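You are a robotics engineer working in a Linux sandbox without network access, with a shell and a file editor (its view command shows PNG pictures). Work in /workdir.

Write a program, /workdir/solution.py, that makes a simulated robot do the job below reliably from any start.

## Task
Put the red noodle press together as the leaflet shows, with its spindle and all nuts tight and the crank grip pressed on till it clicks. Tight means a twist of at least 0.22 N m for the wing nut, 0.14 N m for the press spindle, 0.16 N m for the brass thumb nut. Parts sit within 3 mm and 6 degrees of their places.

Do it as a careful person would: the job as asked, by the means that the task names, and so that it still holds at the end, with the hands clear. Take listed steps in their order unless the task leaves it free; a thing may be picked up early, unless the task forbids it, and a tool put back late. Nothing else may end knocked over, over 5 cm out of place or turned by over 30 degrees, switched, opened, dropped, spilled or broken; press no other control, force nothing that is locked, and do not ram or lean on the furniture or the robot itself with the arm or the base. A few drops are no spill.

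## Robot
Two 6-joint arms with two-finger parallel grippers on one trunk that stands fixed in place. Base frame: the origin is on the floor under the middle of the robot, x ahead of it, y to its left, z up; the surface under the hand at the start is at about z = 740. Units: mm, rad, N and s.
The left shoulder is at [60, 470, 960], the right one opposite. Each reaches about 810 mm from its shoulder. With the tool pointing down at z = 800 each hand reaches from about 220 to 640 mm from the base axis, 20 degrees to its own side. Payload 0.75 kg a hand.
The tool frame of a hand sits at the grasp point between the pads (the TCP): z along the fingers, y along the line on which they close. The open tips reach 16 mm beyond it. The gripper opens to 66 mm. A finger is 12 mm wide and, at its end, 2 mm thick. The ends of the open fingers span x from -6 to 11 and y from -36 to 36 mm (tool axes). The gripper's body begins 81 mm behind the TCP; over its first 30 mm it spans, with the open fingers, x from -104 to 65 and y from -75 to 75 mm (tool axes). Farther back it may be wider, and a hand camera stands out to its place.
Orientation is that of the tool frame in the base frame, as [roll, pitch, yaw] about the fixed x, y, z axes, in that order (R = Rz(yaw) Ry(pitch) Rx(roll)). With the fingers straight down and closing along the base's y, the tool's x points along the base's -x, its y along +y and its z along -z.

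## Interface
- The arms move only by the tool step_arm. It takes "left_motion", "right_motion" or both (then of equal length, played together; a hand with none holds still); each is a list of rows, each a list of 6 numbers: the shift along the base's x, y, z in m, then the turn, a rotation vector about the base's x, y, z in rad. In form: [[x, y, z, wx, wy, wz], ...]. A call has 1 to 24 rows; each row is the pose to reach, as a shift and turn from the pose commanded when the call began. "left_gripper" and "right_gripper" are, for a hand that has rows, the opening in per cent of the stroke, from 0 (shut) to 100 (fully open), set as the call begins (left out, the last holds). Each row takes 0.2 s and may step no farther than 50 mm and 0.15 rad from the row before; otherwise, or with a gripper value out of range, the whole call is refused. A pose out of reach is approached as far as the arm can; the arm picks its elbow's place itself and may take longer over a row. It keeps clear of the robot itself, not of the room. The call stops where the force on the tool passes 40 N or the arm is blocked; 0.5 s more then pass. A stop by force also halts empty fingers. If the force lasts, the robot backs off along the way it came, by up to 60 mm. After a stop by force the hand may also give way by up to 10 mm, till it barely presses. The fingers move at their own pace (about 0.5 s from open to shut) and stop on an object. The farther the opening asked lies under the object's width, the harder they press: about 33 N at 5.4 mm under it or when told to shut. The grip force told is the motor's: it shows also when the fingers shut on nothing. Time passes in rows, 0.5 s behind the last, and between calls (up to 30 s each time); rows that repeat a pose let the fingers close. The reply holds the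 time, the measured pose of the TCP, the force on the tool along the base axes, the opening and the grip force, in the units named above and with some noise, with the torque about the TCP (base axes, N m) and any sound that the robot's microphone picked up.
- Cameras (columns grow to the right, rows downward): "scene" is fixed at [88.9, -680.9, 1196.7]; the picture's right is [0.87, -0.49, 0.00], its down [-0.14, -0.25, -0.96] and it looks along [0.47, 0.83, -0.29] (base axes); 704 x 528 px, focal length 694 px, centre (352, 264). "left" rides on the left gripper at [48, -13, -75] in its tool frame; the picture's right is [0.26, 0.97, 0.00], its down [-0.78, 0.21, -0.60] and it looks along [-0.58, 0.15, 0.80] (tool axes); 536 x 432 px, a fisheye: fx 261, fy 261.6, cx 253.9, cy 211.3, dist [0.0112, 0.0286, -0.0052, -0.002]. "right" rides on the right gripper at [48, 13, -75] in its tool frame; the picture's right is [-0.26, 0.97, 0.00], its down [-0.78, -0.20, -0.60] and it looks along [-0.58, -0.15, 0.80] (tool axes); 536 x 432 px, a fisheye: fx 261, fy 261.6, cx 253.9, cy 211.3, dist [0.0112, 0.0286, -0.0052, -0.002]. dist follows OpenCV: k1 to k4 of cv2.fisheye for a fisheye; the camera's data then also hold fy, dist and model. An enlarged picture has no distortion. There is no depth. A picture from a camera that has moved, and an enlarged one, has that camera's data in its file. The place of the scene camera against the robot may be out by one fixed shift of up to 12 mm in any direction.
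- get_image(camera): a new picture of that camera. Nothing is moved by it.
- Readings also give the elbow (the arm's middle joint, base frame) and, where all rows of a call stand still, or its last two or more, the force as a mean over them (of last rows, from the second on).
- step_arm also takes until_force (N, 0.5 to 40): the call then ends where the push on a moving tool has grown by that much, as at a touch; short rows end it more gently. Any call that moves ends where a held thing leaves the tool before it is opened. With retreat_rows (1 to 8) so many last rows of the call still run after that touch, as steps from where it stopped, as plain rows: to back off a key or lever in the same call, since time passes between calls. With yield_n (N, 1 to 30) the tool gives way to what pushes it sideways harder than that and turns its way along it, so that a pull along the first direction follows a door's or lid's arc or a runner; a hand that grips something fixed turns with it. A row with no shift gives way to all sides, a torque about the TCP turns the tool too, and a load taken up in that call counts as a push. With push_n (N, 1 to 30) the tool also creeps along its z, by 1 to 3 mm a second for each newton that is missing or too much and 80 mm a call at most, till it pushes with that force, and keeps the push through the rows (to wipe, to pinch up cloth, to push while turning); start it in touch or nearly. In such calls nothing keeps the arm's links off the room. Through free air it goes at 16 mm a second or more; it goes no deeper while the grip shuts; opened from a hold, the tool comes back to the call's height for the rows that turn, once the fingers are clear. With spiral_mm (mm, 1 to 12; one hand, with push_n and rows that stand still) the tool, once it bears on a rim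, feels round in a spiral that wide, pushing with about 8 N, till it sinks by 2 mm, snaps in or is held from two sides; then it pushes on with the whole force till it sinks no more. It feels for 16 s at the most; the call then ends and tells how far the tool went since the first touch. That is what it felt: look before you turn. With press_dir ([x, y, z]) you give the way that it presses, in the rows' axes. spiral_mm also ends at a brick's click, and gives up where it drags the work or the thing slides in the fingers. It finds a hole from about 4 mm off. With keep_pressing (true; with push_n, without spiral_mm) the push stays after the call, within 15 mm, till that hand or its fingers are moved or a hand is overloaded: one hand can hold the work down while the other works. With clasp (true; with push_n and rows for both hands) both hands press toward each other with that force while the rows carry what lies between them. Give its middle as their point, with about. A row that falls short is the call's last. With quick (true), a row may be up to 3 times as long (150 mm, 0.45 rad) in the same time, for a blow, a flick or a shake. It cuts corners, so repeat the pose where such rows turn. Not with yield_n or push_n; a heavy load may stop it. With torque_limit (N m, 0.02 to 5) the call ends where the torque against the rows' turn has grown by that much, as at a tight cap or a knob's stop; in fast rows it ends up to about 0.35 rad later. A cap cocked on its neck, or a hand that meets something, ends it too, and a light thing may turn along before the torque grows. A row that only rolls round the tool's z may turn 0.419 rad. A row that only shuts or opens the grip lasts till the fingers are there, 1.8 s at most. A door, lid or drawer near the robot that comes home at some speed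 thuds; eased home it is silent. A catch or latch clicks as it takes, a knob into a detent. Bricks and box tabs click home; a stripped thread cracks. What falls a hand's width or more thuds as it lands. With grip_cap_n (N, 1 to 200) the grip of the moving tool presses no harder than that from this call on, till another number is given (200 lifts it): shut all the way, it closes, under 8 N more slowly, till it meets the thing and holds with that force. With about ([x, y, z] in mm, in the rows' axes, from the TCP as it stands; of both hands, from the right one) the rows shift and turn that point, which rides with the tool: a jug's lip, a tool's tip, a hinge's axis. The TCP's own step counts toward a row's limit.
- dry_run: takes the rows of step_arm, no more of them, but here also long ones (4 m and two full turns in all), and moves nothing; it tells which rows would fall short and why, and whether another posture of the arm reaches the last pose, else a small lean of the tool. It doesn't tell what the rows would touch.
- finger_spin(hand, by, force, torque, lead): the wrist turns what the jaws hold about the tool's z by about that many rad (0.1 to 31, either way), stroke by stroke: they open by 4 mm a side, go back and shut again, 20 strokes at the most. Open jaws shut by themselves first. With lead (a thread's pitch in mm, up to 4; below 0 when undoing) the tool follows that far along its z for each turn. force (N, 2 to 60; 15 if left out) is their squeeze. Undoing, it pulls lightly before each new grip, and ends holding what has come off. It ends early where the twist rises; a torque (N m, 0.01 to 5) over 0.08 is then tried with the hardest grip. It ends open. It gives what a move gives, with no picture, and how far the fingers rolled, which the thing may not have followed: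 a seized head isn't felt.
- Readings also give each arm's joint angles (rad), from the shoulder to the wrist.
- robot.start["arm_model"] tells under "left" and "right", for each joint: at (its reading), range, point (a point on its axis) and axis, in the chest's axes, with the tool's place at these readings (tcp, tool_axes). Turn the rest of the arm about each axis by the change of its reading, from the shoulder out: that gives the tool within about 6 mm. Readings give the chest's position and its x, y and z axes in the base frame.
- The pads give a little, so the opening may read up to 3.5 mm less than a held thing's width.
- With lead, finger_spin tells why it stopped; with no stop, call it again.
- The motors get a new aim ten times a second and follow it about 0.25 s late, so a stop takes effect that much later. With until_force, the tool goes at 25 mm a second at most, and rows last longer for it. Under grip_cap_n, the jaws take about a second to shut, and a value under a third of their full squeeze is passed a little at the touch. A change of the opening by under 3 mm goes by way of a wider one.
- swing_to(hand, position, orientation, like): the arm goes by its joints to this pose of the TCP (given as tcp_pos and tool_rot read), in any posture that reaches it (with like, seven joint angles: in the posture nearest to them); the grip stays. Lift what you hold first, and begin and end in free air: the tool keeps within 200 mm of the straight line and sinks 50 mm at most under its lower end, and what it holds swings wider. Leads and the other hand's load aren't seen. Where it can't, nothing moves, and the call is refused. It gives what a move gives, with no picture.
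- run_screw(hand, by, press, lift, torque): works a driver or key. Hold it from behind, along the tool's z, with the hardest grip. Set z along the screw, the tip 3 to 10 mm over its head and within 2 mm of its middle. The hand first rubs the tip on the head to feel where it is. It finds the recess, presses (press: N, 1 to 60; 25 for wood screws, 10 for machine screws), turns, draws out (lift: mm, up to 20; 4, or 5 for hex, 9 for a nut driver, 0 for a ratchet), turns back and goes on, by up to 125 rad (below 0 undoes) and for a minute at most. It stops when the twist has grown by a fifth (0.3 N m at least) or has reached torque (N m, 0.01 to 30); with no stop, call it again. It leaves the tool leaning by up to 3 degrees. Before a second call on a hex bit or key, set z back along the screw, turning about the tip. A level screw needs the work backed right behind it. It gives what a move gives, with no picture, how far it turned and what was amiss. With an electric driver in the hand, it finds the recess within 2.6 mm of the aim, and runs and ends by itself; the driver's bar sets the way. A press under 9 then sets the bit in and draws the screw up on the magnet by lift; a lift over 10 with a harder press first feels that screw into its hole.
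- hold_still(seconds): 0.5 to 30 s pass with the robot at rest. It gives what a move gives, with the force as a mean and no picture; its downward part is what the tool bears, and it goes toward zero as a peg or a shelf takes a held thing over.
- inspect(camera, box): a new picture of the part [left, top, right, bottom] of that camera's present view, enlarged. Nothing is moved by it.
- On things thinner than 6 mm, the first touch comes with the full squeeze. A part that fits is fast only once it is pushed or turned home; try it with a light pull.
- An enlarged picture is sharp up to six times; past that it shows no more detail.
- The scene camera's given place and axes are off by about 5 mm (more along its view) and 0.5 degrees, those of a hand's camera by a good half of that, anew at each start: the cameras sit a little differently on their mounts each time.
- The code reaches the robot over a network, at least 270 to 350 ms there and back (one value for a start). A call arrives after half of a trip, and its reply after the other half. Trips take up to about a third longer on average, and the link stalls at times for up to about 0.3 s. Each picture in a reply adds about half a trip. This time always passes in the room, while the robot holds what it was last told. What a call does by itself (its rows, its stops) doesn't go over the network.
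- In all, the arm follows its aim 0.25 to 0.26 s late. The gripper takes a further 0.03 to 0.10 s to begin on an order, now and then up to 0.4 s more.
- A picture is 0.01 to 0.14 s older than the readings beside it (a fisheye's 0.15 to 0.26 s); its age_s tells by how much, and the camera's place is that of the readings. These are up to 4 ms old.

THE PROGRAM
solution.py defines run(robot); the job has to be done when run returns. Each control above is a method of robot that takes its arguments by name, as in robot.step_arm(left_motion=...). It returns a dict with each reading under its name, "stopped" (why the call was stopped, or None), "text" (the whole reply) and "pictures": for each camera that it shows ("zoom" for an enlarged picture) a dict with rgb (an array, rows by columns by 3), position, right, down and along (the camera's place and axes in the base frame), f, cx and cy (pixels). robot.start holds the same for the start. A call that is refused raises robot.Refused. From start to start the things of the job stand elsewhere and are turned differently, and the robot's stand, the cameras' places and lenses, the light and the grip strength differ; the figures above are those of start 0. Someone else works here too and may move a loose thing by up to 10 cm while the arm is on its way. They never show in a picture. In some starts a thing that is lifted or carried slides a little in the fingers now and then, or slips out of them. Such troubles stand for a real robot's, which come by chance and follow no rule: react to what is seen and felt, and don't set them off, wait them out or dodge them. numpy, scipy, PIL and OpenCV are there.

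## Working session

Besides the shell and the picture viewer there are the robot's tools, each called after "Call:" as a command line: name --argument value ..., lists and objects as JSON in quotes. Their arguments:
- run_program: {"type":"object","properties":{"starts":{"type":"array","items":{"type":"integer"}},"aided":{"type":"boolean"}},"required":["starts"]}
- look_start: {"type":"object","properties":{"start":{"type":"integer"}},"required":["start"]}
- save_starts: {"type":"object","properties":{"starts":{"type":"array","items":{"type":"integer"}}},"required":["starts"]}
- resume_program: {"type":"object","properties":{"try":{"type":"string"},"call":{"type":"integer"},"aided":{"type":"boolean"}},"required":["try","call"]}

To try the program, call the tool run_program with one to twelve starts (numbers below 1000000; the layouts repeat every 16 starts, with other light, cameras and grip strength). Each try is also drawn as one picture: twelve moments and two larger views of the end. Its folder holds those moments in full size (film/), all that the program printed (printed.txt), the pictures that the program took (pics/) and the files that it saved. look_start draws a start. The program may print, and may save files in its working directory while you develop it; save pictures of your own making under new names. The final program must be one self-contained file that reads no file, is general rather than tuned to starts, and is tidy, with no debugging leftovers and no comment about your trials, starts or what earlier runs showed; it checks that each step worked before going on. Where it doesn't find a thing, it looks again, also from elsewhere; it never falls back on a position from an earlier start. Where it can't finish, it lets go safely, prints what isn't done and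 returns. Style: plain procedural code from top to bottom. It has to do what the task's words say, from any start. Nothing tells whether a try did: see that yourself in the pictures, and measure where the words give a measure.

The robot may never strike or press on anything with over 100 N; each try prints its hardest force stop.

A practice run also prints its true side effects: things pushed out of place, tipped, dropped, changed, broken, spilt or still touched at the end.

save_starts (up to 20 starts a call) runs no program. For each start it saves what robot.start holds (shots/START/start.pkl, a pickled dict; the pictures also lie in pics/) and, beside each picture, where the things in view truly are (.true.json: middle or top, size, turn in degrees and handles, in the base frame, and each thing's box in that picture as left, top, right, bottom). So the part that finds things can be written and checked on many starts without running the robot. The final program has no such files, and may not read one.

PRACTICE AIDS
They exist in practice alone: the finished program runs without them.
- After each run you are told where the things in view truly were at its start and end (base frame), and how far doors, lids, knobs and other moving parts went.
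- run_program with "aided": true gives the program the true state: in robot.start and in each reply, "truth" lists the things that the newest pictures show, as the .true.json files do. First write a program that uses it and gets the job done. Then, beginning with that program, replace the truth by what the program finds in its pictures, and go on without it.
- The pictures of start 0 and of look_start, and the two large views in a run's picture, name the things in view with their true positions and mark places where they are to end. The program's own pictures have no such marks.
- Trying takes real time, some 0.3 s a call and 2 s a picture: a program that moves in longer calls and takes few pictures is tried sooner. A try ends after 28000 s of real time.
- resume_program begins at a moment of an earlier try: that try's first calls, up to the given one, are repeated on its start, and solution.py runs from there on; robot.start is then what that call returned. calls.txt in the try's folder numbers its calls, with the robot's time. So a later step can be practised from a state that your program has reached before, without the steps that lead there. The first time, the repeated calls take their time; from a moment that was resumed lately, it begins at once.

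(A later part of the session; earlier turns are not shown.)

```bash
cd /workdir; for s in 173 129 136 158; do echo == $s; grep "^ *[0-9][0-9]* " runs/033_start$s/log.txt | grep "TAKE\|PRINT\|set_grip\|settle\|lower\|find_again\|sight_part" | sed 's/\.[0-9]\([],]\)/\1/g; s/, /,/g; s/  */ /g' | cut -c1-150 | head -60; done
```

```text
== 173
 42 100.6 TAKE wing nut 1 cost 3.7 left z[0,0,-0] at [409,68,740] [0,0,84] to [382,-31,748] [77,-54,-54] False
 46 112.8 fit in sight_part 0.56 [-0,1,-1] [0,-0,-0] sd [0,0,0]
 49 118.0 settle miss 0.39/0.9 F[-3,4,2]
 50 119.7 set_grip 0 -> 38.5
 55 134.9 settle miss 0.63/1.0 F[-2,10,3]
 56 136.4 lower 5.0>-1.5 behind 4.9 side [1,-3] F[-3,12,6]
 58 140.1 TAKE wing nut 1 cost 2.5 right z[0,0,-0] at [382,-31,748] [77,-54,-54] to [292,-114,740] [0,0,0] False
 61 151.5 fit in sight_part 0.44 [1,-7,0] [14,5,-1] sd [0,0,0]
 61 151.5 fit in sight_part 0.32 [-0,0,0] [5,1,-0] sd [0,0,0]
 61 151.5 fit in sight_part 0.53 [-0,-0,0] [0,-0,-1] sd [0,0,0]
 69 162.2 settle miss 2.85/0.9 F[-0,3,5]
 70 164.0 set_grip 0 -> 37.4
 71 165.6 PRINT wing nut 1 1 the right hand was stopped: stopped in row 4 (right hand): the held th
 104 253.1 find_again wing nut 1 [399,-47,748] [57,-79,-65]
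 104 253.1 TAKE wing nut 1 cost 2.4 left z[0,-0,-0] at [399,-47,748] [57,-79,-65] to [372,-35,740] [0,0,0] False
 106 261.4 fit in sight_part 0.54 [0,0,-1] [-6,1,-1] sd [0,0,0]
 106 261.4 fit in sight_part 0.54 [0,0,-0] [10,-0,-1] sd [0,0,0]
 106 261.4 fit in sight_part 0.40 [0,0,-0] [-17,2,-1] sd [0,0,0]
 111 269.1 settle miss 1.19/0.9 F[3,-4,-2]
 112 270.9 set_grip 0 -> 37.8
 120 286.8 settle miss 1.23/1.0 F[3,-2,0]
 121 288.3 lower 5.0>-1.5 behind 2.8 side [1,-1] F[-2,3,2]
 123 292.0 PRINT wing nut 1 STANDS after 3
 126 303.2 fit in sight_part 0.56 [-0,-0,0] [0,-0,0] sd [0,0,0]
 126 303.2 PRINT wing nut 1 seen True
 126 303.2 TAKE wing nut 2 cost 3.4 left z[0,-0,-0] at [371,-123,740] [0,0,67] to [372,234,748] [89,7,7] False
 129 315.1 fit in sight_part 0.55 [1,0,-0] [-0,-0,-0] sd [0,0,0]
 135 323.2 settle miss 1.62/0.9 F[2,-10,-4]
 136 324.5 set_grip 0 -> 38.5
 143 338.8 settle miss 1.15/1.0 F[-2,1,1]
 144 340.3 lower 5.0>-1.5 behind 1.5 side [0,-0] F[-6,7,5]
 172 419.2 find_again wing nut 2 [371,232,747] [90,-4,18]
 172 419.2 TAKE wing nut 2 cost 4.0 left z[0,0,-0] at [371,232,747] [90,-4,18] to [332,-115,740] [0,0,0] False
 174 427.7 fit in sight_part 0.54 [-1,0,-1] [1,-5,0] sd [0,0,0]
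 174 427.7 fit in sight_part 0.55 [0,0,-0] [-1,11,0] sd [0,0,0]
 182 438.8 settle miss 1.52/0.9 F[-8,6,8]
 183 440.5 set_grip 0 -> 38.1
 185 446.6 PRINT wing nut 2 1 the left hand was stopped: stopped in row 17 (left hand): the held thi
 325 820.5 find_again wing nut 2 None
== 129
 35 84.8 TAKE wing nut 1 cost 3.6 right z[0,0,-0] at [339,43,740] [0,0,130] to [333,90,748] [89,7,7] False
 37 89.2 fit in sight_part 0.53 [1,2,0] [0,-0,-0] sd [0,0,0]
 37 89.2 fit in sight_part 0.46 [-0,-0,0] [0,0,-13] sd [0,0,0]
 37 89.2 fit in sight_part 0.52 [-0,-0,0] [-0,-0,16] sd [0,0,0]
 40 94.5 settle miss 0.73/0.9 F[-3,-4,4]
 41 96.2 set_grip 0 -> 38.4
 50 114.7 settle miss 0.92/1.0 F[2,5,-3]
 51 116.2 lower 5.0>-1.5 behind 4.3 side [0,1] F[-5,-5,7]
 53 119.8 TAKE wing nut 1 cost 2.2 right z[-0,0,-0] at [333,90,748] [89,7,7] to [271,-218,740] [0,0,0] False
 56 128.5 fit in sight_part 0.54 [-0,1,0] [3,-15,0] sd [0,0,0]
 56 128.5 fit in sight_part 0.56 [0,-0,0] [0,-0,-0] sd [0,0,0]
 63 138.1 settle miss 1.04/0.9 F[-2,-1,2]
 64 140.0 set_grip 0 -> 37.6
 74 156.2 settle miss 3.41/1.0 F[-1,-0,16]
 75 157.6 lower 5.0>-1.5 behind 7.7 side [2,4] F[-6,-9,24]
 77 161.3 PRINT wing nut 1 STANDS after 2
 79 165.1 fit in sight_part 0.60 [-0,-1,0] [0,0,0] sd [0,0,0]
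 79 165.1 PRINT wing nut 1 seen True
 79 165.1 TAKE wing nut 2 cost 4.6 right z[-0,-0,-0] at [311,-161,740] [0,0,128] to [265,-132,748] [-45,97,-97] False
 81 169.3 fit in sight_part 0.60 [1,1,0] [-0,0,0] sd [0,0,0]
 84 174.1 settle miss 0.29/0.9 F[6,6,-3]
 85 175.3 set_grip 0 -> 38.4
 91 188.6 settle miss 0.40/1.0 F[-2,-2,2]
 92 190.1 lower 5.0>-1.5 behind 2.3 side [0,0] F[-4,-3,7]
 120 270.1 find_again wing nut 2 [266,-130,748] [75,50,25]
 120 270.1 TAKE wing nut 2 cost 2.4 right z[-0,0,-0] at [266,-130,748] [75,50,25] to [352,-199,740] [0,0,40] False
 122 279.3 fit in sight_part 0.59 [0,0,-0] [1,-0,0] sd [0,0,0]
 130 289.6 settle miss 2.19/0.9 F[-3,-7,13]
 131 290.8 set_grip 0 -> 38.0
 136 303.2 settle miss 0.29/1.0 F[-2,-5,2]
 137 304.7 lower 5.0>-1.5 behind 2.6 side [1,1] F[-3,-6,7]
 139 308.4 PRINT wing nut 2 1 the right hand was stopped: out of reach
 140 309.4 PRINT wing nut 2 2 the right hand was stopped: out of reach
 141 310.4 PRINT wing nut 2 3 the right hand was stopped: out of reach
 142 311.5 PRINT wing nut 2 4 the right hand was stopped: out of reach
 143 312.6 PRINT wing nut 2 5 the right hand was stopped: out of reach
 144 313.6 PRINT wing nut 2 6 the right hand was stopped: out of reach
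 146 320.2 fit in sight_part 0.47 [-0,-0,-0] [0,0,-3] sd [0,0,0]
 146 320.2 fit in sight_part 0.35 [0,0,-0] [0,0,-9] sd [0,0,0]
 146 320.2 fit in sight_part 0.46 [-0,0,-0] [-0,0,12] sd [0,0,0]
 146 320.2 PRINT wing nut 2 seen True
== 136
 44 107.0 TAKE wing nut 1 cost 4.1 left z[0,-0,-0] at [389,262,740] [0,0,47] to [313,38,748] [10,122,122] False
 47 115.9 fit in sight_part 0.60 [-1,2,-0] [-0,-0,0] sd [0,0,0]
 54 125.2 settle miss 1.42/0.9 F[1,-1,-1]
 55 127.0 set_grip 0 -> 38.7
 64 147.2 settle miss 0.80/1.0 F[-4,2,1]
 65 148.6 lower 5.0>-1.5 behind 1.2 side [1,-1] F[-3,1,2]
 67 152.3 TAKE wing nut 1 cost 2.2 left z[-0,-0,-0] at [313,38,748] [10,122,122] to [394,288,740] [0,0,-40] False
 69 155.0 fit in sight_part 0.43 [3,-0,-0] [2,12,-1] sd [0,0,0]
 69 155.0 fit in sight_part 0.56 [-0,-0,-0] [-0,0,-1] sd [0,0,0]
 74 162.4 settle miss 1.31/0.9 F[0,0,3]
 75 164.1 set_grip 0 -> 38.0
 83 182.3 settle miss 0.94/1.0 F[-0,-0,-3]
 84 183.7 lower 5.0>-1.5 behind 2.6 side [0,0] F[-4,1,2]
 86 187.4 PRINT wing nut 1 STANDS after 2
 88 193.0 fit in sight_part 0.56 [-0,0,0] [0,-0,-0] sd [0,0,0]
 88 193.0 PRINT wing nut 1 seen True
== 158
 29 50.8 TAKE wing nut 1 cost 2.6 right z[0,-0,-0] at [345,-183,740] [0,0,55] to [347,-169,748] [10,122,122] False
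 31 85.7 fit in sight_part 0.58 [1,-2,-0] [0,-0,-0] sd [0,0,0]
 34 91.0 settle miss 1.11/0.9 F[0,0,2]
 35 92.8 set_grip 0 -> 38.8
 42 108.3 settle miss 0.54/1.0 F[-7,-8,1]
 43 109.8 lower 5.0>-1.5 behind 2.2 side [1,0] F[-7,-8,8]
 45 113.5 TAKE wing nut 1 cost 2.3 right z[-0,-0,-0] at [347,-169,748] [10,122,122] to [269,-160,740] [0,0,0] False
 47 116.3 fit in sight_part 0.46 [3,0,-0] [-0,-1,-0] sd [0,0,0]
 47 116.3 fit in sight_part 0.60 [-0,-0,-0] [0,3,-1] sd [0,0,0]
 50 122.1 settle miss 0.74/0.9 F[6,9,-3]
 51 123.9 set_grip 0 -> 38.1
 58 140.7 settle miss 0.87/1.0 F[-4,-8,2]
 59 142.2 lower 5.0>-1.5 behind 1.1 side [0,0] F[-5,-9,4]
 60 143.4 PRINT wing nut 1 STANDS after 2
```

```bash
cd /workdir; cat build.sh; cat src/m_job.py; cat src/f_move.py
```

```text
#!/bin/bash
# ./build.sh            -> final solution.py
# ./build.sh devmain.py -> solution.py with the logging harness and that main
cd /workdir
if [ -z "$1" ]; then cat src/[a-y]_*.py > solution.py; else cat src/[a-y]_*.py devsrc/harness.py "$1" > solution.py; fi
python3 -c "import ast;ast.parse(open('solution.py').read())" && wc -l solution.py
# ---------------------------------------------------------------- the job

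def carrier(job):
    return next((arm for arm in job["arms"].values() if arm["load"]), None)


def near_seat(job, name):
    gap = (job["things"].get(name, np.eye(4)) - seat_of(job, name))[:3, 3]
    return length(gap[:2]) < (55 if name == "sieve" else 12) and -15 < gap[2] < SEATS[name][2] + 25


def take_next(job, name):
    """Take up the part, or whatever has to be moved first; the later parts are got out while the spindle can rake."""
    for other in [name] + list(PARTS[-3:]) * (name == "spindle"):
        job["move"] = {"name": other}
        if other not in job["things"]:
            raise Setback("the %s isn't found" % kind_of(other))
        if job["cleared"].count(other) < 8 and (not ready(job, other) and make_room(job, other)
                                                or other != name and fetch(job, other)):
            job["cleared"].append(other)
            return
    job["move"], move = {"name": name}, plan_move(job, name)
    if np.isinf(move["cost"]):
        raise Setback("no grip can bring the %s to its seat" % kind_of(name))
    take(job, move)


def bring(job, name):
    """Take the part up, by way of a handier place if need be; returns the arm and the pose to give it."""
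    for _ in range(24):
        if not carrier(job):
            take_next(job, name)
        elif job["move"]["final"]:
            return carrier(job), job["move"]["pose"]
        else:
            put_down(job, carrier(job), job["move"]["pose"])
    raise Setback("the %s can't be brought into a good grip" % kind_of(name))


def add_part(job, name):
    """Do what is left to do for this part, and check that it sits as it should."""
    kind = kind_of(name)
    if not (near_seat(job, name) and (kind in THREADS or seated(job, name))):
        arm, seat = bring(job, name)
        job["heard"] = ""
        goal = slide_in(job, arm, seat) if name == "sieve" else fit_part(job, arm, seat)
        if name == "crank grip":
            press_on(job, arm, goal)
        if kind in THREADS:
            start_thread(job, arm, goal)
        else:
            let_go(job, arm)
    if kind in THREADS:
        screw_down(job, job["last arm"], name)
    if not sight_seated(job, job["last arm"], name):
        raise Setback("the %s isn't seen in its seat" % kind)
    if not seated(job, name):
        raise Setback("the %s isn't home" % kind)
    pose, seat, play = job["things"][name], seat_of(job, name)[:3, 3], 1.9 if name == "barrel" else 0.6
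    job["things"][name] = upright(*(seat + np.clip(pose[:3, 3] - seat, -play, play) * (1, 1, 0)), yaw_of(pose))
    job["fitted"].append(name)


def back_off(job, arm):
    if clearance(job, arm, joints_now(arm), arm["opening"], bodies_of(job), arm["load"]) < 10:
        draw_back(job, arm)


def look_at_seat(job, name):
    """Look from two sides whether the part is on the press."""
    spot = job["things"][name][:3, 3]
    for arm in (job["last arm"], other_arm(job, job["last arm"])):
        pose = viewpoint(job, arm, spot, 170, job["chance"].uniform(0.35, 0.65), job["chance"].uniform(-0.4, 0.4))
        if pose is not None:
            travel(job, arm, pose, STROKE)
            if sight_seated(job, arm, name):
                return True
    return False


def check_sieve(job):
    """The sieve lies loose on the stand; if two looks show it knocked out of its seat, it is to be fitted again."""
    if "sieve" not in job["fitted"]:
        return
    home, job["move"] = job["things"]["sieve"], {"name": "sieve"}
    if all(look_at_seat(job, "sieve") and not seated(job, "sieve") for _ in range(2)):
        job["fitted"].remove("sieve")
    else:
        job["things"]["sieve"] = home


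def release(job, arm, opening):
    """Open the fingers at least so far, where they are, and take the hand away from what is near."""
    if arm["load"]:
        job["things"][arm["load"][0]], arm["load"] = tool_now(arm) @ arm["load"][1], None
    if arm["opening"] < opening - 5:
        drive(job, arm, [], opening, wait=1)
    back_off(job, arm)


def recover(job, repeated):
    """After a setback, free the hands and make sure where the part is that they dealt with."""
    name, arm = job["move"]["name"], carrier(job)
    if arm and holding(arm):
        back_off(job, arm)
        if arm["unseen"] < 2:
            if arm["opening"] < arm["pinch"][1] - 5:
                look_at_load(job, arm)
            if repeated or askew(job, arm):
                job["move"].update(pose=spare_place(job, arm), final=False)
            return
        feel_down(job, arm)
    for each in job["arms"].values():
        release(job, each, release_opening(kind_of(name), stroke_opening(kind_of(name)) - 9))
    if name in job["fitted"]:
        return
    due = name == to_do(job)[0]
    if not (due and near_seat(job, name) and look_at_seat(job, name)):
        find_again(job, name)
    if due and name not in job["things"]:
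        job["things"][name] = seat_of(job, name)
        if not look_at_seat(job, name):
            del job["things"][name]
    if arm:
        check_sieve(job)


def assemble(job):
    survey(job)
    setbacks, troubled = [], False
    while to_do(job) and setbacks.count(to_do(job)[0]) < 12:
        name = to_do(job)[0]
        try:
            if troubled:
                recover(job, setbacks.count(name) % 3 == 2)
            troubled = False
            add_part(job, to_do(job)[0])
            if not to_do(job):
                check_sieve(job)
        except (Setback, job["robot"].Refused) as setback:
            print("%s: %s" % (name, setback))
            setbacks, troubled = setbacks + [name], True


def clear_hands(job):
    """Set down whatever is still held and take both hands away."""
    for arm in sorted(job["arms"].values(), key=lambda arm: arm is not carrier(job)):
        for _ in range(3):
            try:
                if holding(arm) and arm["unseen"]:
                    feel_down(job, arm)
                elif holding(arm):
                    put_down(job, arm, spare_place(job, arm))
                release(job, arm, 45)
                park(job, arm)
                break
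            except (Setback, job["robot"].Refused) as setback:
                print(setback)


def run(robot):
    job = start_job(robot)
    try:
        assemble(job)
    except (Setback, robot.Refused) as setback:
        print(setback)
    clear_hands(job)
    print("Not done: " + ", ".join(to_do(job)) if to_do(job) else "The noodle press is put together.")
# ---------------------------------------------------------------- moving
# An arm's true joints are its readings plus fixed offsets, which are found from pictures.
# Its soft motors are aimed past the goal by their sag and, in the way they turn, their friction.

FRICTION = np.array([0.0053, 0.011, 0.009, 0.0025, 0.003, 0.004])
SOFTNESS = np.array([0, 0.033, 0.035, 0.12, 0.07, 0.27]) / 1000
HAND_WEIGHT = 4.5
JOINT_REACH = np.array([500, 450, 350, 120, 200, 100])  # about how far the hand goes for a radian of each joint


class Setback(Exception):
    """A step didn't work out; the text tells what was seen or felt."""


def sag(arm, joints, middle=(-12, 0, -125)):
    """How far the joints give under the hand's weight, or under as much at another point of the tool."""
    frames = links(arm, joints)
    weight = frames[-1][..., :3, :] @ (*middle, 1)
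    return SOFTNESS * np.stack([(np.cross(weight - pose[..., :3, 3], -UP) * pose[..., :3, axis]).sum(-1)
                                for pose, axis in zip(frames, JOINT_AXES)], -1)


def take_readings(job, reply):
    for hand, arm in job["arms"].items():
        read = np.array(reply[hand + "_joint angles"])[[0, 1, 3, 4, 5, 6]] * arm["signs"]
        pose = frame(reply[hand + "_tcp_pos"], Rotation.from_euler("xyz", reply[hand + "_tool_rot"]).as_rotvec())
        finer = joints_for(arm, pose)
        arm["read"] = finer if abs(finer - read).max() < 0.02 else read
        arm["opening"] = reply[hand + "_gripper_width"]
        arm["force"], arm["moment"] = np.array(reply[hand + "_force"]), np.array(reply[hand + "_moment"])
    job["heard"] += str(reply.get("heard", ""))
    return reply


def joints_now(arm):
    return arm["read"] + arm["offsets"]


def tool_now(arm):
    return tool_at(arm, joints_now(arm))


def forget_aim(arm):
    """After a stop the motors' aim is only roughly known; the next free move tells it better."""
    arm["aim"] = arm["read"] - sag(arm, arm["read"])
    arm["drag"], arm["drift"], arm["trust"] = np.zeros(6), np.zeros(6), 0.15


def short_rows(arm, start, end):
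    """The joints from after start to end, in steps that the robot takes as one row each."""
    a, b = tool_at(arm, start), tool_at(arm, end)
    if length((b - a)[:3, 3]) < 48 and length(rotation_vector(b @ inverse(a))) < 0.147:
        return [end]
    return short_rows(arm, start, (start + end) / 2) + short_rows(arm, (start + end) / 2, end)


def drive(job, arm, path, opening=None, wait=0, since=None, push=0.0):
    """Run through the true joints of the path, a row each, after wait rows for the fingers to move.

    In touch with something the arm lags behind, so since gives the goal of the move before,
    and push the force (N) with which the fingertips are to bear down, for each row or for all.
    """
    path, job["last arm"] = np.reshape(path, (-1, 6)), arm
    aims, before = [arm["aim"]] * wait, joints_now(arm) if since is None else since
    for joints, force in zip(path, np.broadcast_to(push, len(path))):
        arm["drag"] = np.clip(arm["drag"] + (joints - before) / 0.0016, -1, 1)
        give = sag(arm, joints) - sag(arm, joints, TIP) * force / HAND_WEIGHT
        aims.append(joints - arm["offsets"] - give + FRICTION * arm["drag"] - arm["drift"])
        before = joints
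    if abs(np.diff([arm["aim"]] + aims, axis=0)).max(initial=0) > 2.5:
        raise Setback("the %s wrist can't turn that far" % arm["hand"])
    grip = {} if opening is None else {arm["hand"] + "_gripper": float(np.clip(100 * opening / STROKE, 0, 100))}
    rows = [row for start, end in zip([arm["aim"]] + aims, aims) for row in short_rows(arm, start, end)]
    while rows:
        origin, batch, rows = tool_at(arm, arm["aim"]), rows[:24], rows[24:]
        motion = [np.r_[(pose - origin)[:3, 3] / 1000, rotation_vector(pose @ inverse(origin))].tolist()
                  for pose in tool_at(arm, np.array(batch))]
        reply = take_readings(job, job["robot"].step_arm(**{arm["hand"] + "_motion": motion}, **grip))
        arm["aim"] = batch[-1]
        if "as far as the arm can" in reply["text"]:
            reply["stopped"] = reply["stopped"] or "out of reach"
        if reply["stopped"]:
            forget_aim(arm)
            return reply
    if since is None and len(path):
        surprise = arm["read"] - sag(arm, arm["read"]) - arm["aim"] + FRICTION * arm["drag"] - arm["drift"]
        arm["drift"] += surprise - arm["trust"] * np.clip(surprise, -0.01, 0.01)
        arm["trust"] = min(arm["trust"] + 0.25, 0.65)
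    return reply


def go(job, arm, path, opening=None, wait=0, since=None, push=0.0):
    """Drive a path on which nothing should stop the hand."""
    reply = drive(job, arm, path, opening, wait, since, push)
    if reply["stopped"]:
        arm["snags"] += [joints_now(arm)] * ("left the tool" not in reply["stopped"])
        raise Setback("the %s hand was stopped: %s" % (arm["hand"], reply["stopped"]))
    if arm["load"] and opening is None and arm["opening"] < arm["width"] - 4:
        arm["width"] = arm["opening"]
        raise Setback("the %s has shifted in the fingers" % kind_of(arm["load"][0]))


def straight(arm, start, end, step=12.0):
    """The joints along the straight way between two poses of the tool, the start left out."""
    shift, turn = (end - start)[:3, 3], rotation_vector(end @ inverse(start))
    count = int(max(length(shift), 250 * length(turn)) / step) + 1
    return joints_for(arm, np.array([about(start[:3, 3], shift * k / count, turn * k / count) @ start
                                     for k in range(1, count + 1)]))


def along_path(path, scale, marks):
    """The joints at these marks of a scale that runs along the path."""
    return np.stack([np.interp(marks, scale, joint) for joint in path.T], 1)


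def kept_level(arm, path):
    """The path with the tool tilted so that its load doesn't sway on the way, if the arm can do so."""
    poses = tool_at(arm, path)
    ups = (poses[:, :3, :3] @ np.linspace(poses[0, 2, :3], poses[-1, 2, :3], len(path))[..., None])[..., 0]
    axes = np.cross(ups, UP)
    turns = axes * (np.arctan2(length(axes), ups[:, 2]) / (length(axes) + 1e-12))[:, None]
    poses[:, :3, :3] = Rotation.from_rotvec(turns).as_matrix() @ poses[:, :3, :3]
    level = joints_for(arm, poses)
    smooth = abs(np.diff(level, axis=0)).max() < 4 * abs(path[1] - path[0]).max()
    return level if smooth and in_range(level).all() and level[:, 2].min() > min(path[:, 2].min() - 0.01, 0.85) else path


def sweep(arm, start, end, step):
    """Evenly spaced joints from start to end, so that the tool goes about step mm between them."""
    path = np.linspace(start, end, 17)
    path = kept_level(arm, path) if arm["load"] else path
    poses = tool_at(arm, path)
    turns = Rotation.from_matrix(poses[1:, :3, :3] @ np.swapaxes(poses[:-1, :3, :3], 1, 2)).magnitude()
    legs = np.maximum.reduce([length(np.diff(poses[:, :3, 3], axis=0)), 310 * turns,
                              150 * abs(np.diff(path, axis=0)).max(1)])
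    gone = np.r_[0, np.cumsum(legs)]
    return along_path(path, gone, np.linspace(0, gone[-1], int(gone[-1] / step) + 2)[1:])


def glide(job, arm, pose, step):
    go(job, arm, straight(arm, tool_now(arm), pose, step))


def settle(job, arm, pose, within, point=(0, 0, 8), tries=6):
    """Go to the pose in free air and nudge till the given point of the tool is about that near."""
    for attempt in range(tries):
        glide(job, arm, pose, 8.0)
        miss = length((carry(tool_now(arm), point) - carry(pose, point)) * (1, 1, 0.6))
        if miss < within + 0.1 * attempt:
            break
        if miss > 5 and attempt > 1:
            arm["snags"].append(joints_now(arm))
            raise Setback("the %s hand stays %.0f mm off its goal" % (arm["hand"], miss))


def clear_chain(job, arm, stops, opening, grades, tolls):
    """The shortest chain of clear legs from the first of the stops to the second, or None.

    Each leg tried is graded as ample, tight, narrow or barred, and pays that grade's toll; 0 rules it out.
    Legs that pass near a barred spot grow dearer, so that the search soon turns elsewhere.
    """
    bodies = bodies_of(job)
    room = clearance(job, arm, stops, opening, bodies, arm["load"])
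    spans = (stops - stops[:, None]) * JOINT_REACH
    costs = length(spans) + 60
    costs[2:][room[2:] < min(7, room[:2].min())] = 0
    for leg, grade in grades.items():
        costs[leg] *= tolls[grade]
    for _ in range(150):
        way, previous = dijkstra(costs, indices=0, return_predecessors=True)
        if np.isinf(way[1]):
            break
        chain = [1]
        while chain[0]:
            chain.insert(0, previous[chain[0]])
        legs = [leg for leg in zip(chain, chain[1:]) if leg not in grades]
        if not legs:
            return stops[chain]
        for a, b in legs:
            path = sweep(arm, stops[a], stops[b], 10)
            gone, along = 10 * np.arange(1, len(path) + 1), clearance(job, arm, path, opening, bodies, arm["load"])
            needs = [np.minimum(np.minimum(room[a] + rise * gone, room[b] + rise * (gone[-1] - gone)) - 2.5, most)
                     for rise, most in ((0.1, 18), (0.025, 11), (0, 5))]
            grades[a, b] = sum(np.any(along < need) for need in needs)
            costs[a, b] *= tolls[grades[a, b]]
            if along.min() < 0:
                spot = ((path[along.argmin()] - stops) * JOINT_REACH)[:, None]
                share = np.clip((spot * spans).sum(-1) / (length(spans) ** 2 + 1), 0, 1)
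                costs *= 1 + 0.3 * np.exp(-(length(spot - share[..., None] * spans) / (40 - 2 * along.min())) ** 2)
    return None


def route(job, arm, goal, opening):
    """Waypoints in joints from here to the goal that keep clear of everything known."""
    stops = [joints_now(arm), goal]
    ends, poses = tool_at(arm, np.array(stops)), []
    for pose in ends:
        inward, back = (arm["shoulder"] - pose[:3, 3]) * (1, 1, 0), -pose[:3, 2] * (1, 1, 0)
        poses += [shifted(pose, shift) for shift in (
            40 * UP, 125 * UP, 80 * UP - 40 * pose[:3, 2], 30 * UP - 90 * pose[:3, 2], 120 * back, (-70, 0, 0),
            (-120, 0, 30), (-170, 0, 90), 160 * UP + 0.1 * inward, 280 * UP + 0.25 * inward, 60 * UP + 0.25 * inward)]
    poses += [shifted(heading(0, 0.3), (x, y * arm["shoulder"][1], 1080)) for x in (220, 330) for y in (0.2, 0.7)]
    chance, grades = job["chance"], {}
    for spread, narrow in ((30, 0), (50, 0), (80, 1.8), (120, 1.8), (0, 1.6)):
        stops += [joints for joints in joints_for(arm, np.array(poses)) if in_range(joints)]
        chain = clear_chain(job, arm, np.array(stops), opening, grades, (1, 1.6, narrow, 0))
        if chain is not None:
            return chain
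        poses = [about(pose[:3, 3], spread * chance.normal((-0.5, 0, 0.7), 0.8), spread * chance.normal(0, 0.003, 3)) @ pose
                 for pose in ends for _ in range(25)]
    raise Setback("there is no clear way for the hand")


def travel(job, arm, pose, opening=None):
    """Take the tool to the pose by a clear way, the slower the less room there is, with the other arm out of it."""
    if length((pose - rest_pose(arm))[:3, 3]) > 1:
        park(job, other_arm(job, arm))
    widest = max(arm["opening"], opening or 0)
    stops = route(job, arm, joints_for(arm, pose), widest)
    path = np.concatenate([stops[:1]] + [sweep(arm, a, b, 4.0) for a, b in zip(stops, stops[1:])])
    pace = np.clip(1.5 * clearance(job, arm, path, widest, bodies_of(job), arm["load"]), 12, 24 if arm["load"] else 36)
    rows = np.cumsum(4.0 / pace) - 4.0 / pace[0]
    marks = np.r_[np.arange(1, rows[-1] - 0.6), np.maximum(rows[-1] - (0.3, 0.05, 0), 0)]
    go(job, arm, along_path(path, rows, marks), opening)


def park(job, arm):
    if length((tool_now(arm) - rest_pose(arm))[:3, 3]) > 40:
        travel(job, arm, rest_pose(arm))


def start_job(robot):
    job = {"robot": robot, "arms": {}, "things": {}, "fitted": [], "cleared": [], "misses": [], "touched": set(),
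           "move": {"name": PARTS[0]}, "headroom": 180, "heard": "", "chance": np.random.default_rng(0)}
    for hand in HANDS:
        job["arms"][hand] = {
            "hand": hand, "signs": np.array([-1, 1, 1, -1, 1, -1]) if hand == "left" else np.ones(6),
            "shoulder": np.add(robot.start["arm_model"][hand]["point"][1], robot.start["chest position"]).round(),
            "offsets": np.zeros(6), "mount": np.eye(4), "sightings": [], "finger sightings": [], "snags": [], "load": None}
    take_readings(job, robot.start)
    for hand, arm in job["arms"].items():
        arm["lens"] = inverse(tool_at(arm, arm["read"])) @ prepare(robot.start["pictures"][hand])["pose"]
        arm["optics"] = {key: value for key, value in robot.start["pictures"][hand].items() if key != "rgb"}
        forget_aim(arm)
        arm["trust"] = 0.65
    return job
```

```bash
cd /workdir; cat src/j_handle.py
```

```text
# ---------------------------------------------------------------- taking parts and putting them in place

# How some parts feel for their seats: the radius of each circling, and the turn (degrees) before it.
SEARCHES = {"wheel": ((1.2, 0), (1.2, -8), (1.2, 16), (2.5, -8)), "cross head": ((1.5, 0), (3.0, 0), (4.5, 0))}


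def freedom_of(kind, pose, shift, lean, spin):
    """Rows of freedom for a part: shifts along the base axes, leans and, unless it is round, its spin."""
    rows = np.zeros((6, 6))
    rows[:3, :3], rows[3:, 3:] = np.diag(np.ones(3) * shift), (pose[:3, :3] * (lean, lean, spin * (kind in PERIODS))).T
    return rows[rows.any(1)]


def sight_part(job, arm, name):
    """Find a part on the table from close by; False if it isn't where it was."""
    kind, pose = kind_of(name), job["things"][name]
    view = photograph(job, arm, rim_of(kind, pose), 28)
    screens = view["fingers"] + [body for body in bodies_of(job, [name]) if length((body[1] - pose)[:3, 3]) < 150]
    freedom = freedom_of(kind, pose, (3, 3, 1.2), 0.03 if kind == "spindle" or lean_of(pose) > 0.03 else 0.003, 0.1)
    share, found = 0, pose
    for spin in (0, 0.3, -0.3)[:3 if kind in GRIP_SIDES else 1]:
        trial = shifted(pose @ turning(2, spin), (found - pose)[:3, 3])
        motion, fitting, _ = locate(view, [(SHAPES[kind], trial)], carry(trial, GRIPS[kind][0]), freedom, screens, 4)
        if fitting > share:
            share, found = fitting, motion @ trial
        if share > 0.55:
            break
    if share > 0.42:
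        job["things"][name] = with_pin([view], kind, found, 0.08)
    else:
        job["misses"].append((kind, pose))
    return share > 0.42


def set_grip(job, arm, opening):
    go(job, arm, [], opening, wait=1)


def holding(arm):
    return arm["load"] is not None and 2.5 < arm["opening"] < arm["width"] + 3


def levelled(pose, point):
    """The pose set upright about the given point of its own."""
    turn = turning(2, yaw_of(pose))
    return shifted(turn, carry(pose, point) - carry(turn, point))


def take(job, move):
    """Pick a part up with the grip of this move, unless a close look shows that the grip doesn't suit."""
    name, arm, (spot, width, opening, _) = move["name"], move["arm"], move["pinch"]
    kind, job["move"] = kind_of(name), move

    def grip_on(pose):
        if standing(pose):
            return levelled(pose, spot) @ move["grip"]
        grip = wings_level(kind, pose) @ move["grip"]
        dip = rim_of(kind, pose)[:, 2].min() - carry(grip, finger_corners(opening, TIP[2]))[..., 2].min()
        return shifted(grip, max(dip, 0) * UP)

    planned = grip_on(job["things"][name])
    travel(job, arm, drawn_back(planned), opening)
    if not sight_part(job, arm, name):
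        raise Setback("the %s was no longer where it had been" % kind)
    goal, arm["pinch"] = grip_on(job["things"][name]), move["pinch"]
    room = clearance(job, arm, joints_for(arm, goal), opening, bodies_of(job, [name]))
    if room < -0.5 or length(rotation_vector(goal @ inverse(planned))) > 1:
        return
    job["touched"].add(name)
    glide(job, arm, drawn_back(goal, 0.3), 8.0)
    glide(job, arm, drawn_back(goal, 0.12), 4.0)
    settle(job, arm, goal, 0.9)
    held = inverse(tool_now(arm)) @ job["things"][name]
    set_grip(job, arm, 0)
    if not -5 < arm["opening"] - width < 3:
        raise Setback("the fingers closed to %.0f mm on the %s" % (arm["opening"], kind))
    held[1, 3] -= carry(held, spot)[1]
    del job["things"][name]
    arm.update(load=(name, held), width=arm["opening"], unseen=0)
    glide(job, arm, shifted(goal, lift_for(name) * UP), 8.0)


def sight_load(job, arm, view):
    """Find how the held part sits in the fingers, even if it has slid down or swung round in them."""
    name, held = arm["load"]
    kind, tool = kind_of(name), tool_now(arm)
    pivot, best, found = carry(tool, TIP - 4 * UP), 0.36, None
    slips = [(0, 0)] * 2 + [(10, 0), (20, 0), (30, 0), (0, 25), (0, -25), (10, 25), (10, -25), (0, 50), (0, -50)]
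    for index, (slide, pitch) in enumerate(slips):
        pose, doubt = about(pivot, -slide * UP, pitch * DEG * tool[:3, 1]) @ tool @ held, 4 if index else 1
        rows = np.diag([0.8 * doubt, 0.5, 0.8 * doubt, 0.012, 0.025 * doubt, 0.012])
        freedom = np.c_[rows[:, :3] @ tool[:3, :3].T, rows[:, 3:] @ tool[:3, :3].T]
        if kind in ("wing nut", "spindle", "wheel", "thumb nut"):
            spin = 0.3 if slide or (index and kind == "wing nut") else 0.05
            freedom = np.r_[freedom, [np.r_[0, 0, 0, spin * pose[:3, 2]]]]
        motion, share, _ = locate(view, [(SHAPES[kind], pose)], pivot, freedom, view["fingers"] + press_bodies(job))
        if share > best + 0.08 * (index > 1) and distance_to([(SHAPES[kind], motion @ pose)], pivot[None])[0] < 8:
            best, found = share, motion @ pose
        if best > (0.5 if index else 0.55):
            break
    arm["unseen"] = arm["unseen"] + 1 if found is None else 0
    if found is None:
        raise Setback("the %s isn't seen in the fingers" % kind)
    arm["load"] = (name, inverse(tool) @ found)


def look_at_load(job, arm):
    sight_load(job, arm, photograph(job, arm, rim_of(kind_of(arm["load"][0]), tool_now(arm) @ arm["load"][1])))


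def askew(job, arm):
    """Whether the held part sits so far from the chosen grip that it has to be taken anew."""
    gap, (spot, width, _, _) = job["move"]["grip"] @ arm["load"][1], arm["pinch"]
    return lean_of(gap) > 8 * DEG or length(carry(gap, spot) - spot) > 6.5 or arm["opening"] < width - 5


def check_hold(job, arm):
    if askew(job, arm):
        raise Setback("the %s sits askew in the fingers" % kind_of(arm["load"][0]))


def sight_press(job, name, view, pivot, screens):
    """The small motion that takes the press, without this part, from where it is thought to be to where it is seen."""
    freedom = np.diag([2.0] * 3 + [0.005] * 3)
    motion, share, _ = locate(view, press_bodies(job, name), pivot, freedom, view["fingers"] + screens)
    return motion if share > 0.4 else np.eye(4)


def aim_load(job, arm, seat):
    """Look at the held part and the press together; returns the tool's pose that puts the part in its seat."""
    name = arm["load"][0]
    kind, mouth = kind_of(name), seat[:3, 3] + SEATS[name][2] * UP
    points = np.r_[rim_of(kind, tool_now(arm) @ arm["load"][1]), ball_points(mouth, 42)]
    view = photograph(job, arm, points, 5)
    sight_load(job, arm, view)
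    check_hold(job, arm)
    screens, mate = [(SHAPES[kind], tool_now(arm) @ arm["load"][1])], SEATS[name][0]
    motion = sight_press(job, name, view, mouth, screens)
    if mate != "stand":
        screens += view["fingers"] + [(body, motion @ pose) for body, pose in press_bodies(job, mate)]
        finer, share, _ = locate(view, [(SHAPES[mate], motion @ job["things"][mate])], mouth,
                                 freedom_of(mate, seat, (0.8, 0.8, 0.3), 0, 0.03), screens)
        motion = finer @ motion if share > 0.45 else motion
    return motion @ seat @ inverse(arm["load"][1])


def height_above(arm, goal):
    origin = arm["load"][1][:3, 3]
    return (carry(tool_now(arm), origin) - carry(goal, origin))[2]


def lower(job, arm, goal, start, end):
    """Lower the held part from one height above its seat to another; returns by how much it stays behind."""
    top = shifted(goal, start * UP)
    go(job, arm, straight(arm, top, shifted(goal, end * UP), 3.0), since=joints_for(arm, top))
    return height_above(arm, goal) - end


def feel_round(job, arm, goal, height, radius):
    """Circle with a light push, so that the part drops in where it fits; returns by how much it stays behind."""
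    angles = np.linspace(0, 4 * np.pi, 22)
    circling = radius * np.sin(np.linspace(0, np.pi, 22))[:, None] ** 0.5 * np.c_[np.cos(angles), np.sin(angles), 0 * angles]
    path = joints_for(arm, shifted(goal, np.nan_to_num(circling) + height * UP))
    go(job, arm, path, since=path[0])
    return height_above(arm, goal) - height


def insert(job, arm, goal, depth):
    """Let the held part down by the depth, to where it should come to rest; False if it sticks on the way."""
    origin = arm["load"][1][:3, 3]
    searches = SEARCHES.get(arm["load"][0], ((1.5, 0), (3.0, 0)))
    glide(job, arm, shifted(goal, (depth + 7) * UP), 4.0)
    settle(job, arm, shifted(goal, (depth + 3) * UP), 0.6, origin)
    heights = np.r_[depth + 3, np.arange(depth - 9, 0, -14), -4]
    for start, stop in zip(heights, heights[1:]):
        behind, allowed = lower(job, arm, goal, start, stop), 6.3 if stop > 0 else 7.3
        for radius, degrees in searches:
            if behind > allowed:
                goal = about(carry(goal, origin), turn=degrees * DEG * UP) @ goal
                behind = feel_round(job, arm, goal, stop, radius)
        if behind > allowed:
            return False
    return True


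def press_on(job, arm, goal):
    """Bear down on the held crank grip, a little harder each time, till it clicks; then ease off and open."""
    joints, force = joints_for(arm, shifted(goal, -4 * UP)), 0
    while not clicked(job) and force < 10:
        force += 2
        go(job, arm, [joints] * 2, since=joints, push=(force - 1, force))
    if not clicked(job):
        glide(job, arm, shifted(goal, 28 * UP), 5.0)
        raise Setback("the crank grip doesn't click on")
    go(job, arm, [joints_now(arm)] * 2, GRIPS["crank grip"][1] + 9, since=joints_now(arm), push=(force / 2, 0))


def clicked(job):
    return max(job["heard"].rfind("snap"), job["heard"].rfind("click")) > job["heard"].rfind("pop")


def draw_back(job, arm):
    """Draw the hand back from a grip, or lift its load, as far as the arm reaches."""
    tool = tool_now(arm)
    path = straight(arm, tool, shifted(tool, 20 * UP) if arm["load"] else drawn_back(tool), 8.0)
    if in_range(path[0]):
        go(job, arm, path[np.cumprod(in_range(path)) > 0])


def let_go(job, arm):
    """Stop pushing, open the fingers and draw the hand back."""
    name, held = arm["load"]
    job["things"][name], arm["load"] = tool_now(arm) @ held, None
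    go(job, arm, [joints_now(arm)] * 2, release_opening(kind_of(name), arm["pinch"][1]), since=joints_now(arm))
    draw_back(job, arm)


def put_down(job, arm, pose):
    """Set the held part down on the table."""
    name = arm["load"][0]
    travel(job, arm, shifted(pose @ inverse(arm["load"][1]), lift_for(name) * UP))
    look_at_load(job, arm)
    goal = pose @ inverse(arm["load"][1])
    if name != "spindle" or not standing(pose):
        settle(job, arm, shifted(goal, 5 * UP), 1.0, arm["load"][1][:3, 3])
        lower(job, arm, goal, 5, -1.5)
    elif not insert(job, arm, goal, 45):
        raise Setback("the spindle doesn't go back into its block")
    let_go(job, arm)
    left = job["things"][name]
    job["things"][name] = upright(*left[:2, 3], pose[2, 3], yaw_of(left)) if standing(pose) else pose


def feel_down(job, arm):
    """Lower a part that can't be made out in the fingers till it bears on a free spot of the table."""
    goal = spare_place(job, arm) @ inverse(arm["load"][1])
    travel(job, arm, shifted(goal, 56 * UP))
    for height in range(56, 0, -8):
        if lower(job, arm, goal, height, height - 8) > 6.5:
            break


def sight_seated(job, arm, name):
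    """Find a part that was left on the press, where it was let go or in its seat; False if it isn't seen there."""
    kind, left = kind_of(name), job["things"][name]
    home = upright(*seat_of(job, name)[:3, 3], yaw_of(left))
    view = photograph(job, arm, np.r_[rim_of(kind, left), ball_points(home[:3, 3], 55)], 5)
    motion = sight_press(job, name, view, home[:3, 3], [(SHAPES[kind], left)])
    screens, results = view["fingers"] + [(body, motion @ place) for body, place in press_bodies(job, name)], []
    trials = [(left, (1, 1, 2), 0.02), (motion @ home, (1, 1, 2), 0.02), (shifted(left, 4 * UP), (2.5, 2.5, 2.5), 0.09)]
    if kind == "sieve":
        trials += [(motion @ seat_of(job, name) @ frame((-back, 0, 0), (0, 0, yaw)), (6, 2, 0.5), 0.02)
                   for back in (10, 35) for yaw in (0, 0.25, -0.25)]
    for index, (pose, shift, lean) in enumerate(trials):
        if index < 2 or max(result[0] for result in results) < 0.48:
            freedom = freedom_of(kind, pose, shift, lean, 0.005 if kind in THREADS else 0.05)
            change, share, _ = locate(view, [(SHAPES[kind], pose)], pose[:3, 3], freedom, screens)
            results.append((share - 0.04 * (index > 1), inverse(motion) @ change @ pose))
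    share, pose = max(results, key=lambda result: result[0])
    job["things"][name] = inverse(motion) @ with_pin([view], kind, motion @ pose, 0.18) if share > 0.4 else left
    return share > 0.4


def seated(job, name):
    """Whether the part, as last seen, is down in its seat; that guides all parts but the sieve, which has a stop."""
    gap = inverse(seat_of(job, name)) @ job["things"][name]
    return (length(gap[:2, 3]) < 4.5 and abs(gap[2, 3]) < 2.4 and lean_of(gap) < 4.5 * DEG
            and (name != "sieve" or (gap[0, 3] > -0.5 and abs(yaw_of(gap)) < 4 * DEG))
            and (name != "crank grip" or clicked(job)))


def slide_in(job, arm, seat):
    """Bring the held sieve in under the platform and slide it between the rails up to their stop."""
    ahead, loose, rim = seat[:3, 0], bodies_of(job, ["stand"]), rim_of("sieve", seat)
    starts = [far for far in (80, 60, 40) if distance_to(loose, rim - far * ahead + 26 * UP).min() > 5]
    travel(job, arm, shifted(seat @ inverse(arm["load"][1]), 26 * UP - max(starts, default=20) * ahead))
    goal = aim_load(job, arm, seat)
    slide = max([far for far in (40, 25, 12) if distance_to(loose, rim - far * ahead).min() > 5], default=6)
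    if slide < 40:
        glide(job, arm, shifted(goal, 26 * UP - slide * ahead), 8.0)
    settle(job, arm, shifted(goal, 11 * UP - slide * ahead), 0.7, arm["load"][1][:3, 3])
    glide(job, arm, shifted(goal, 2.5 * UP - slide * ahead), 4.0)
    short, beyond = shifted(goal, 2 * UP - 6 * ahead), shifted(goal, 5 * ahead - UP)
    settle(job, arm, short, 0.9, arm["load"][1][:3, 3], 3)
    go(job, arm, straight(arm, short, beyond, 2.0), since=joints_for(arm, short))


def fit_part(job, arm, seat):
    """Bring the held part over its seat and let it down as far as it goes freely; returns the tool's pose there."""
    name = arm["load"][0]
    rest = THREADS[kind_of(name)][1] if kind_of(name) in THREADS else CATCH * (name == "crank grip")
    depth = SEATS[name][2] - rest
    travel(job, arm, shifted(seat @ inverse(arm["load"][1]), (rest + depth + 14) * UP))
    for _ in range(3):
        goal = shifted(aim_load(job, arm, seat), rest * UP)
        if insert(job, arm, goal, depth):
            return goal
        glide(job, arm, shifted(goal, (depth + 8) * UP), 5.0)
    raise Setback("the %s doesn't go into its seat" % kind_of(name))
```

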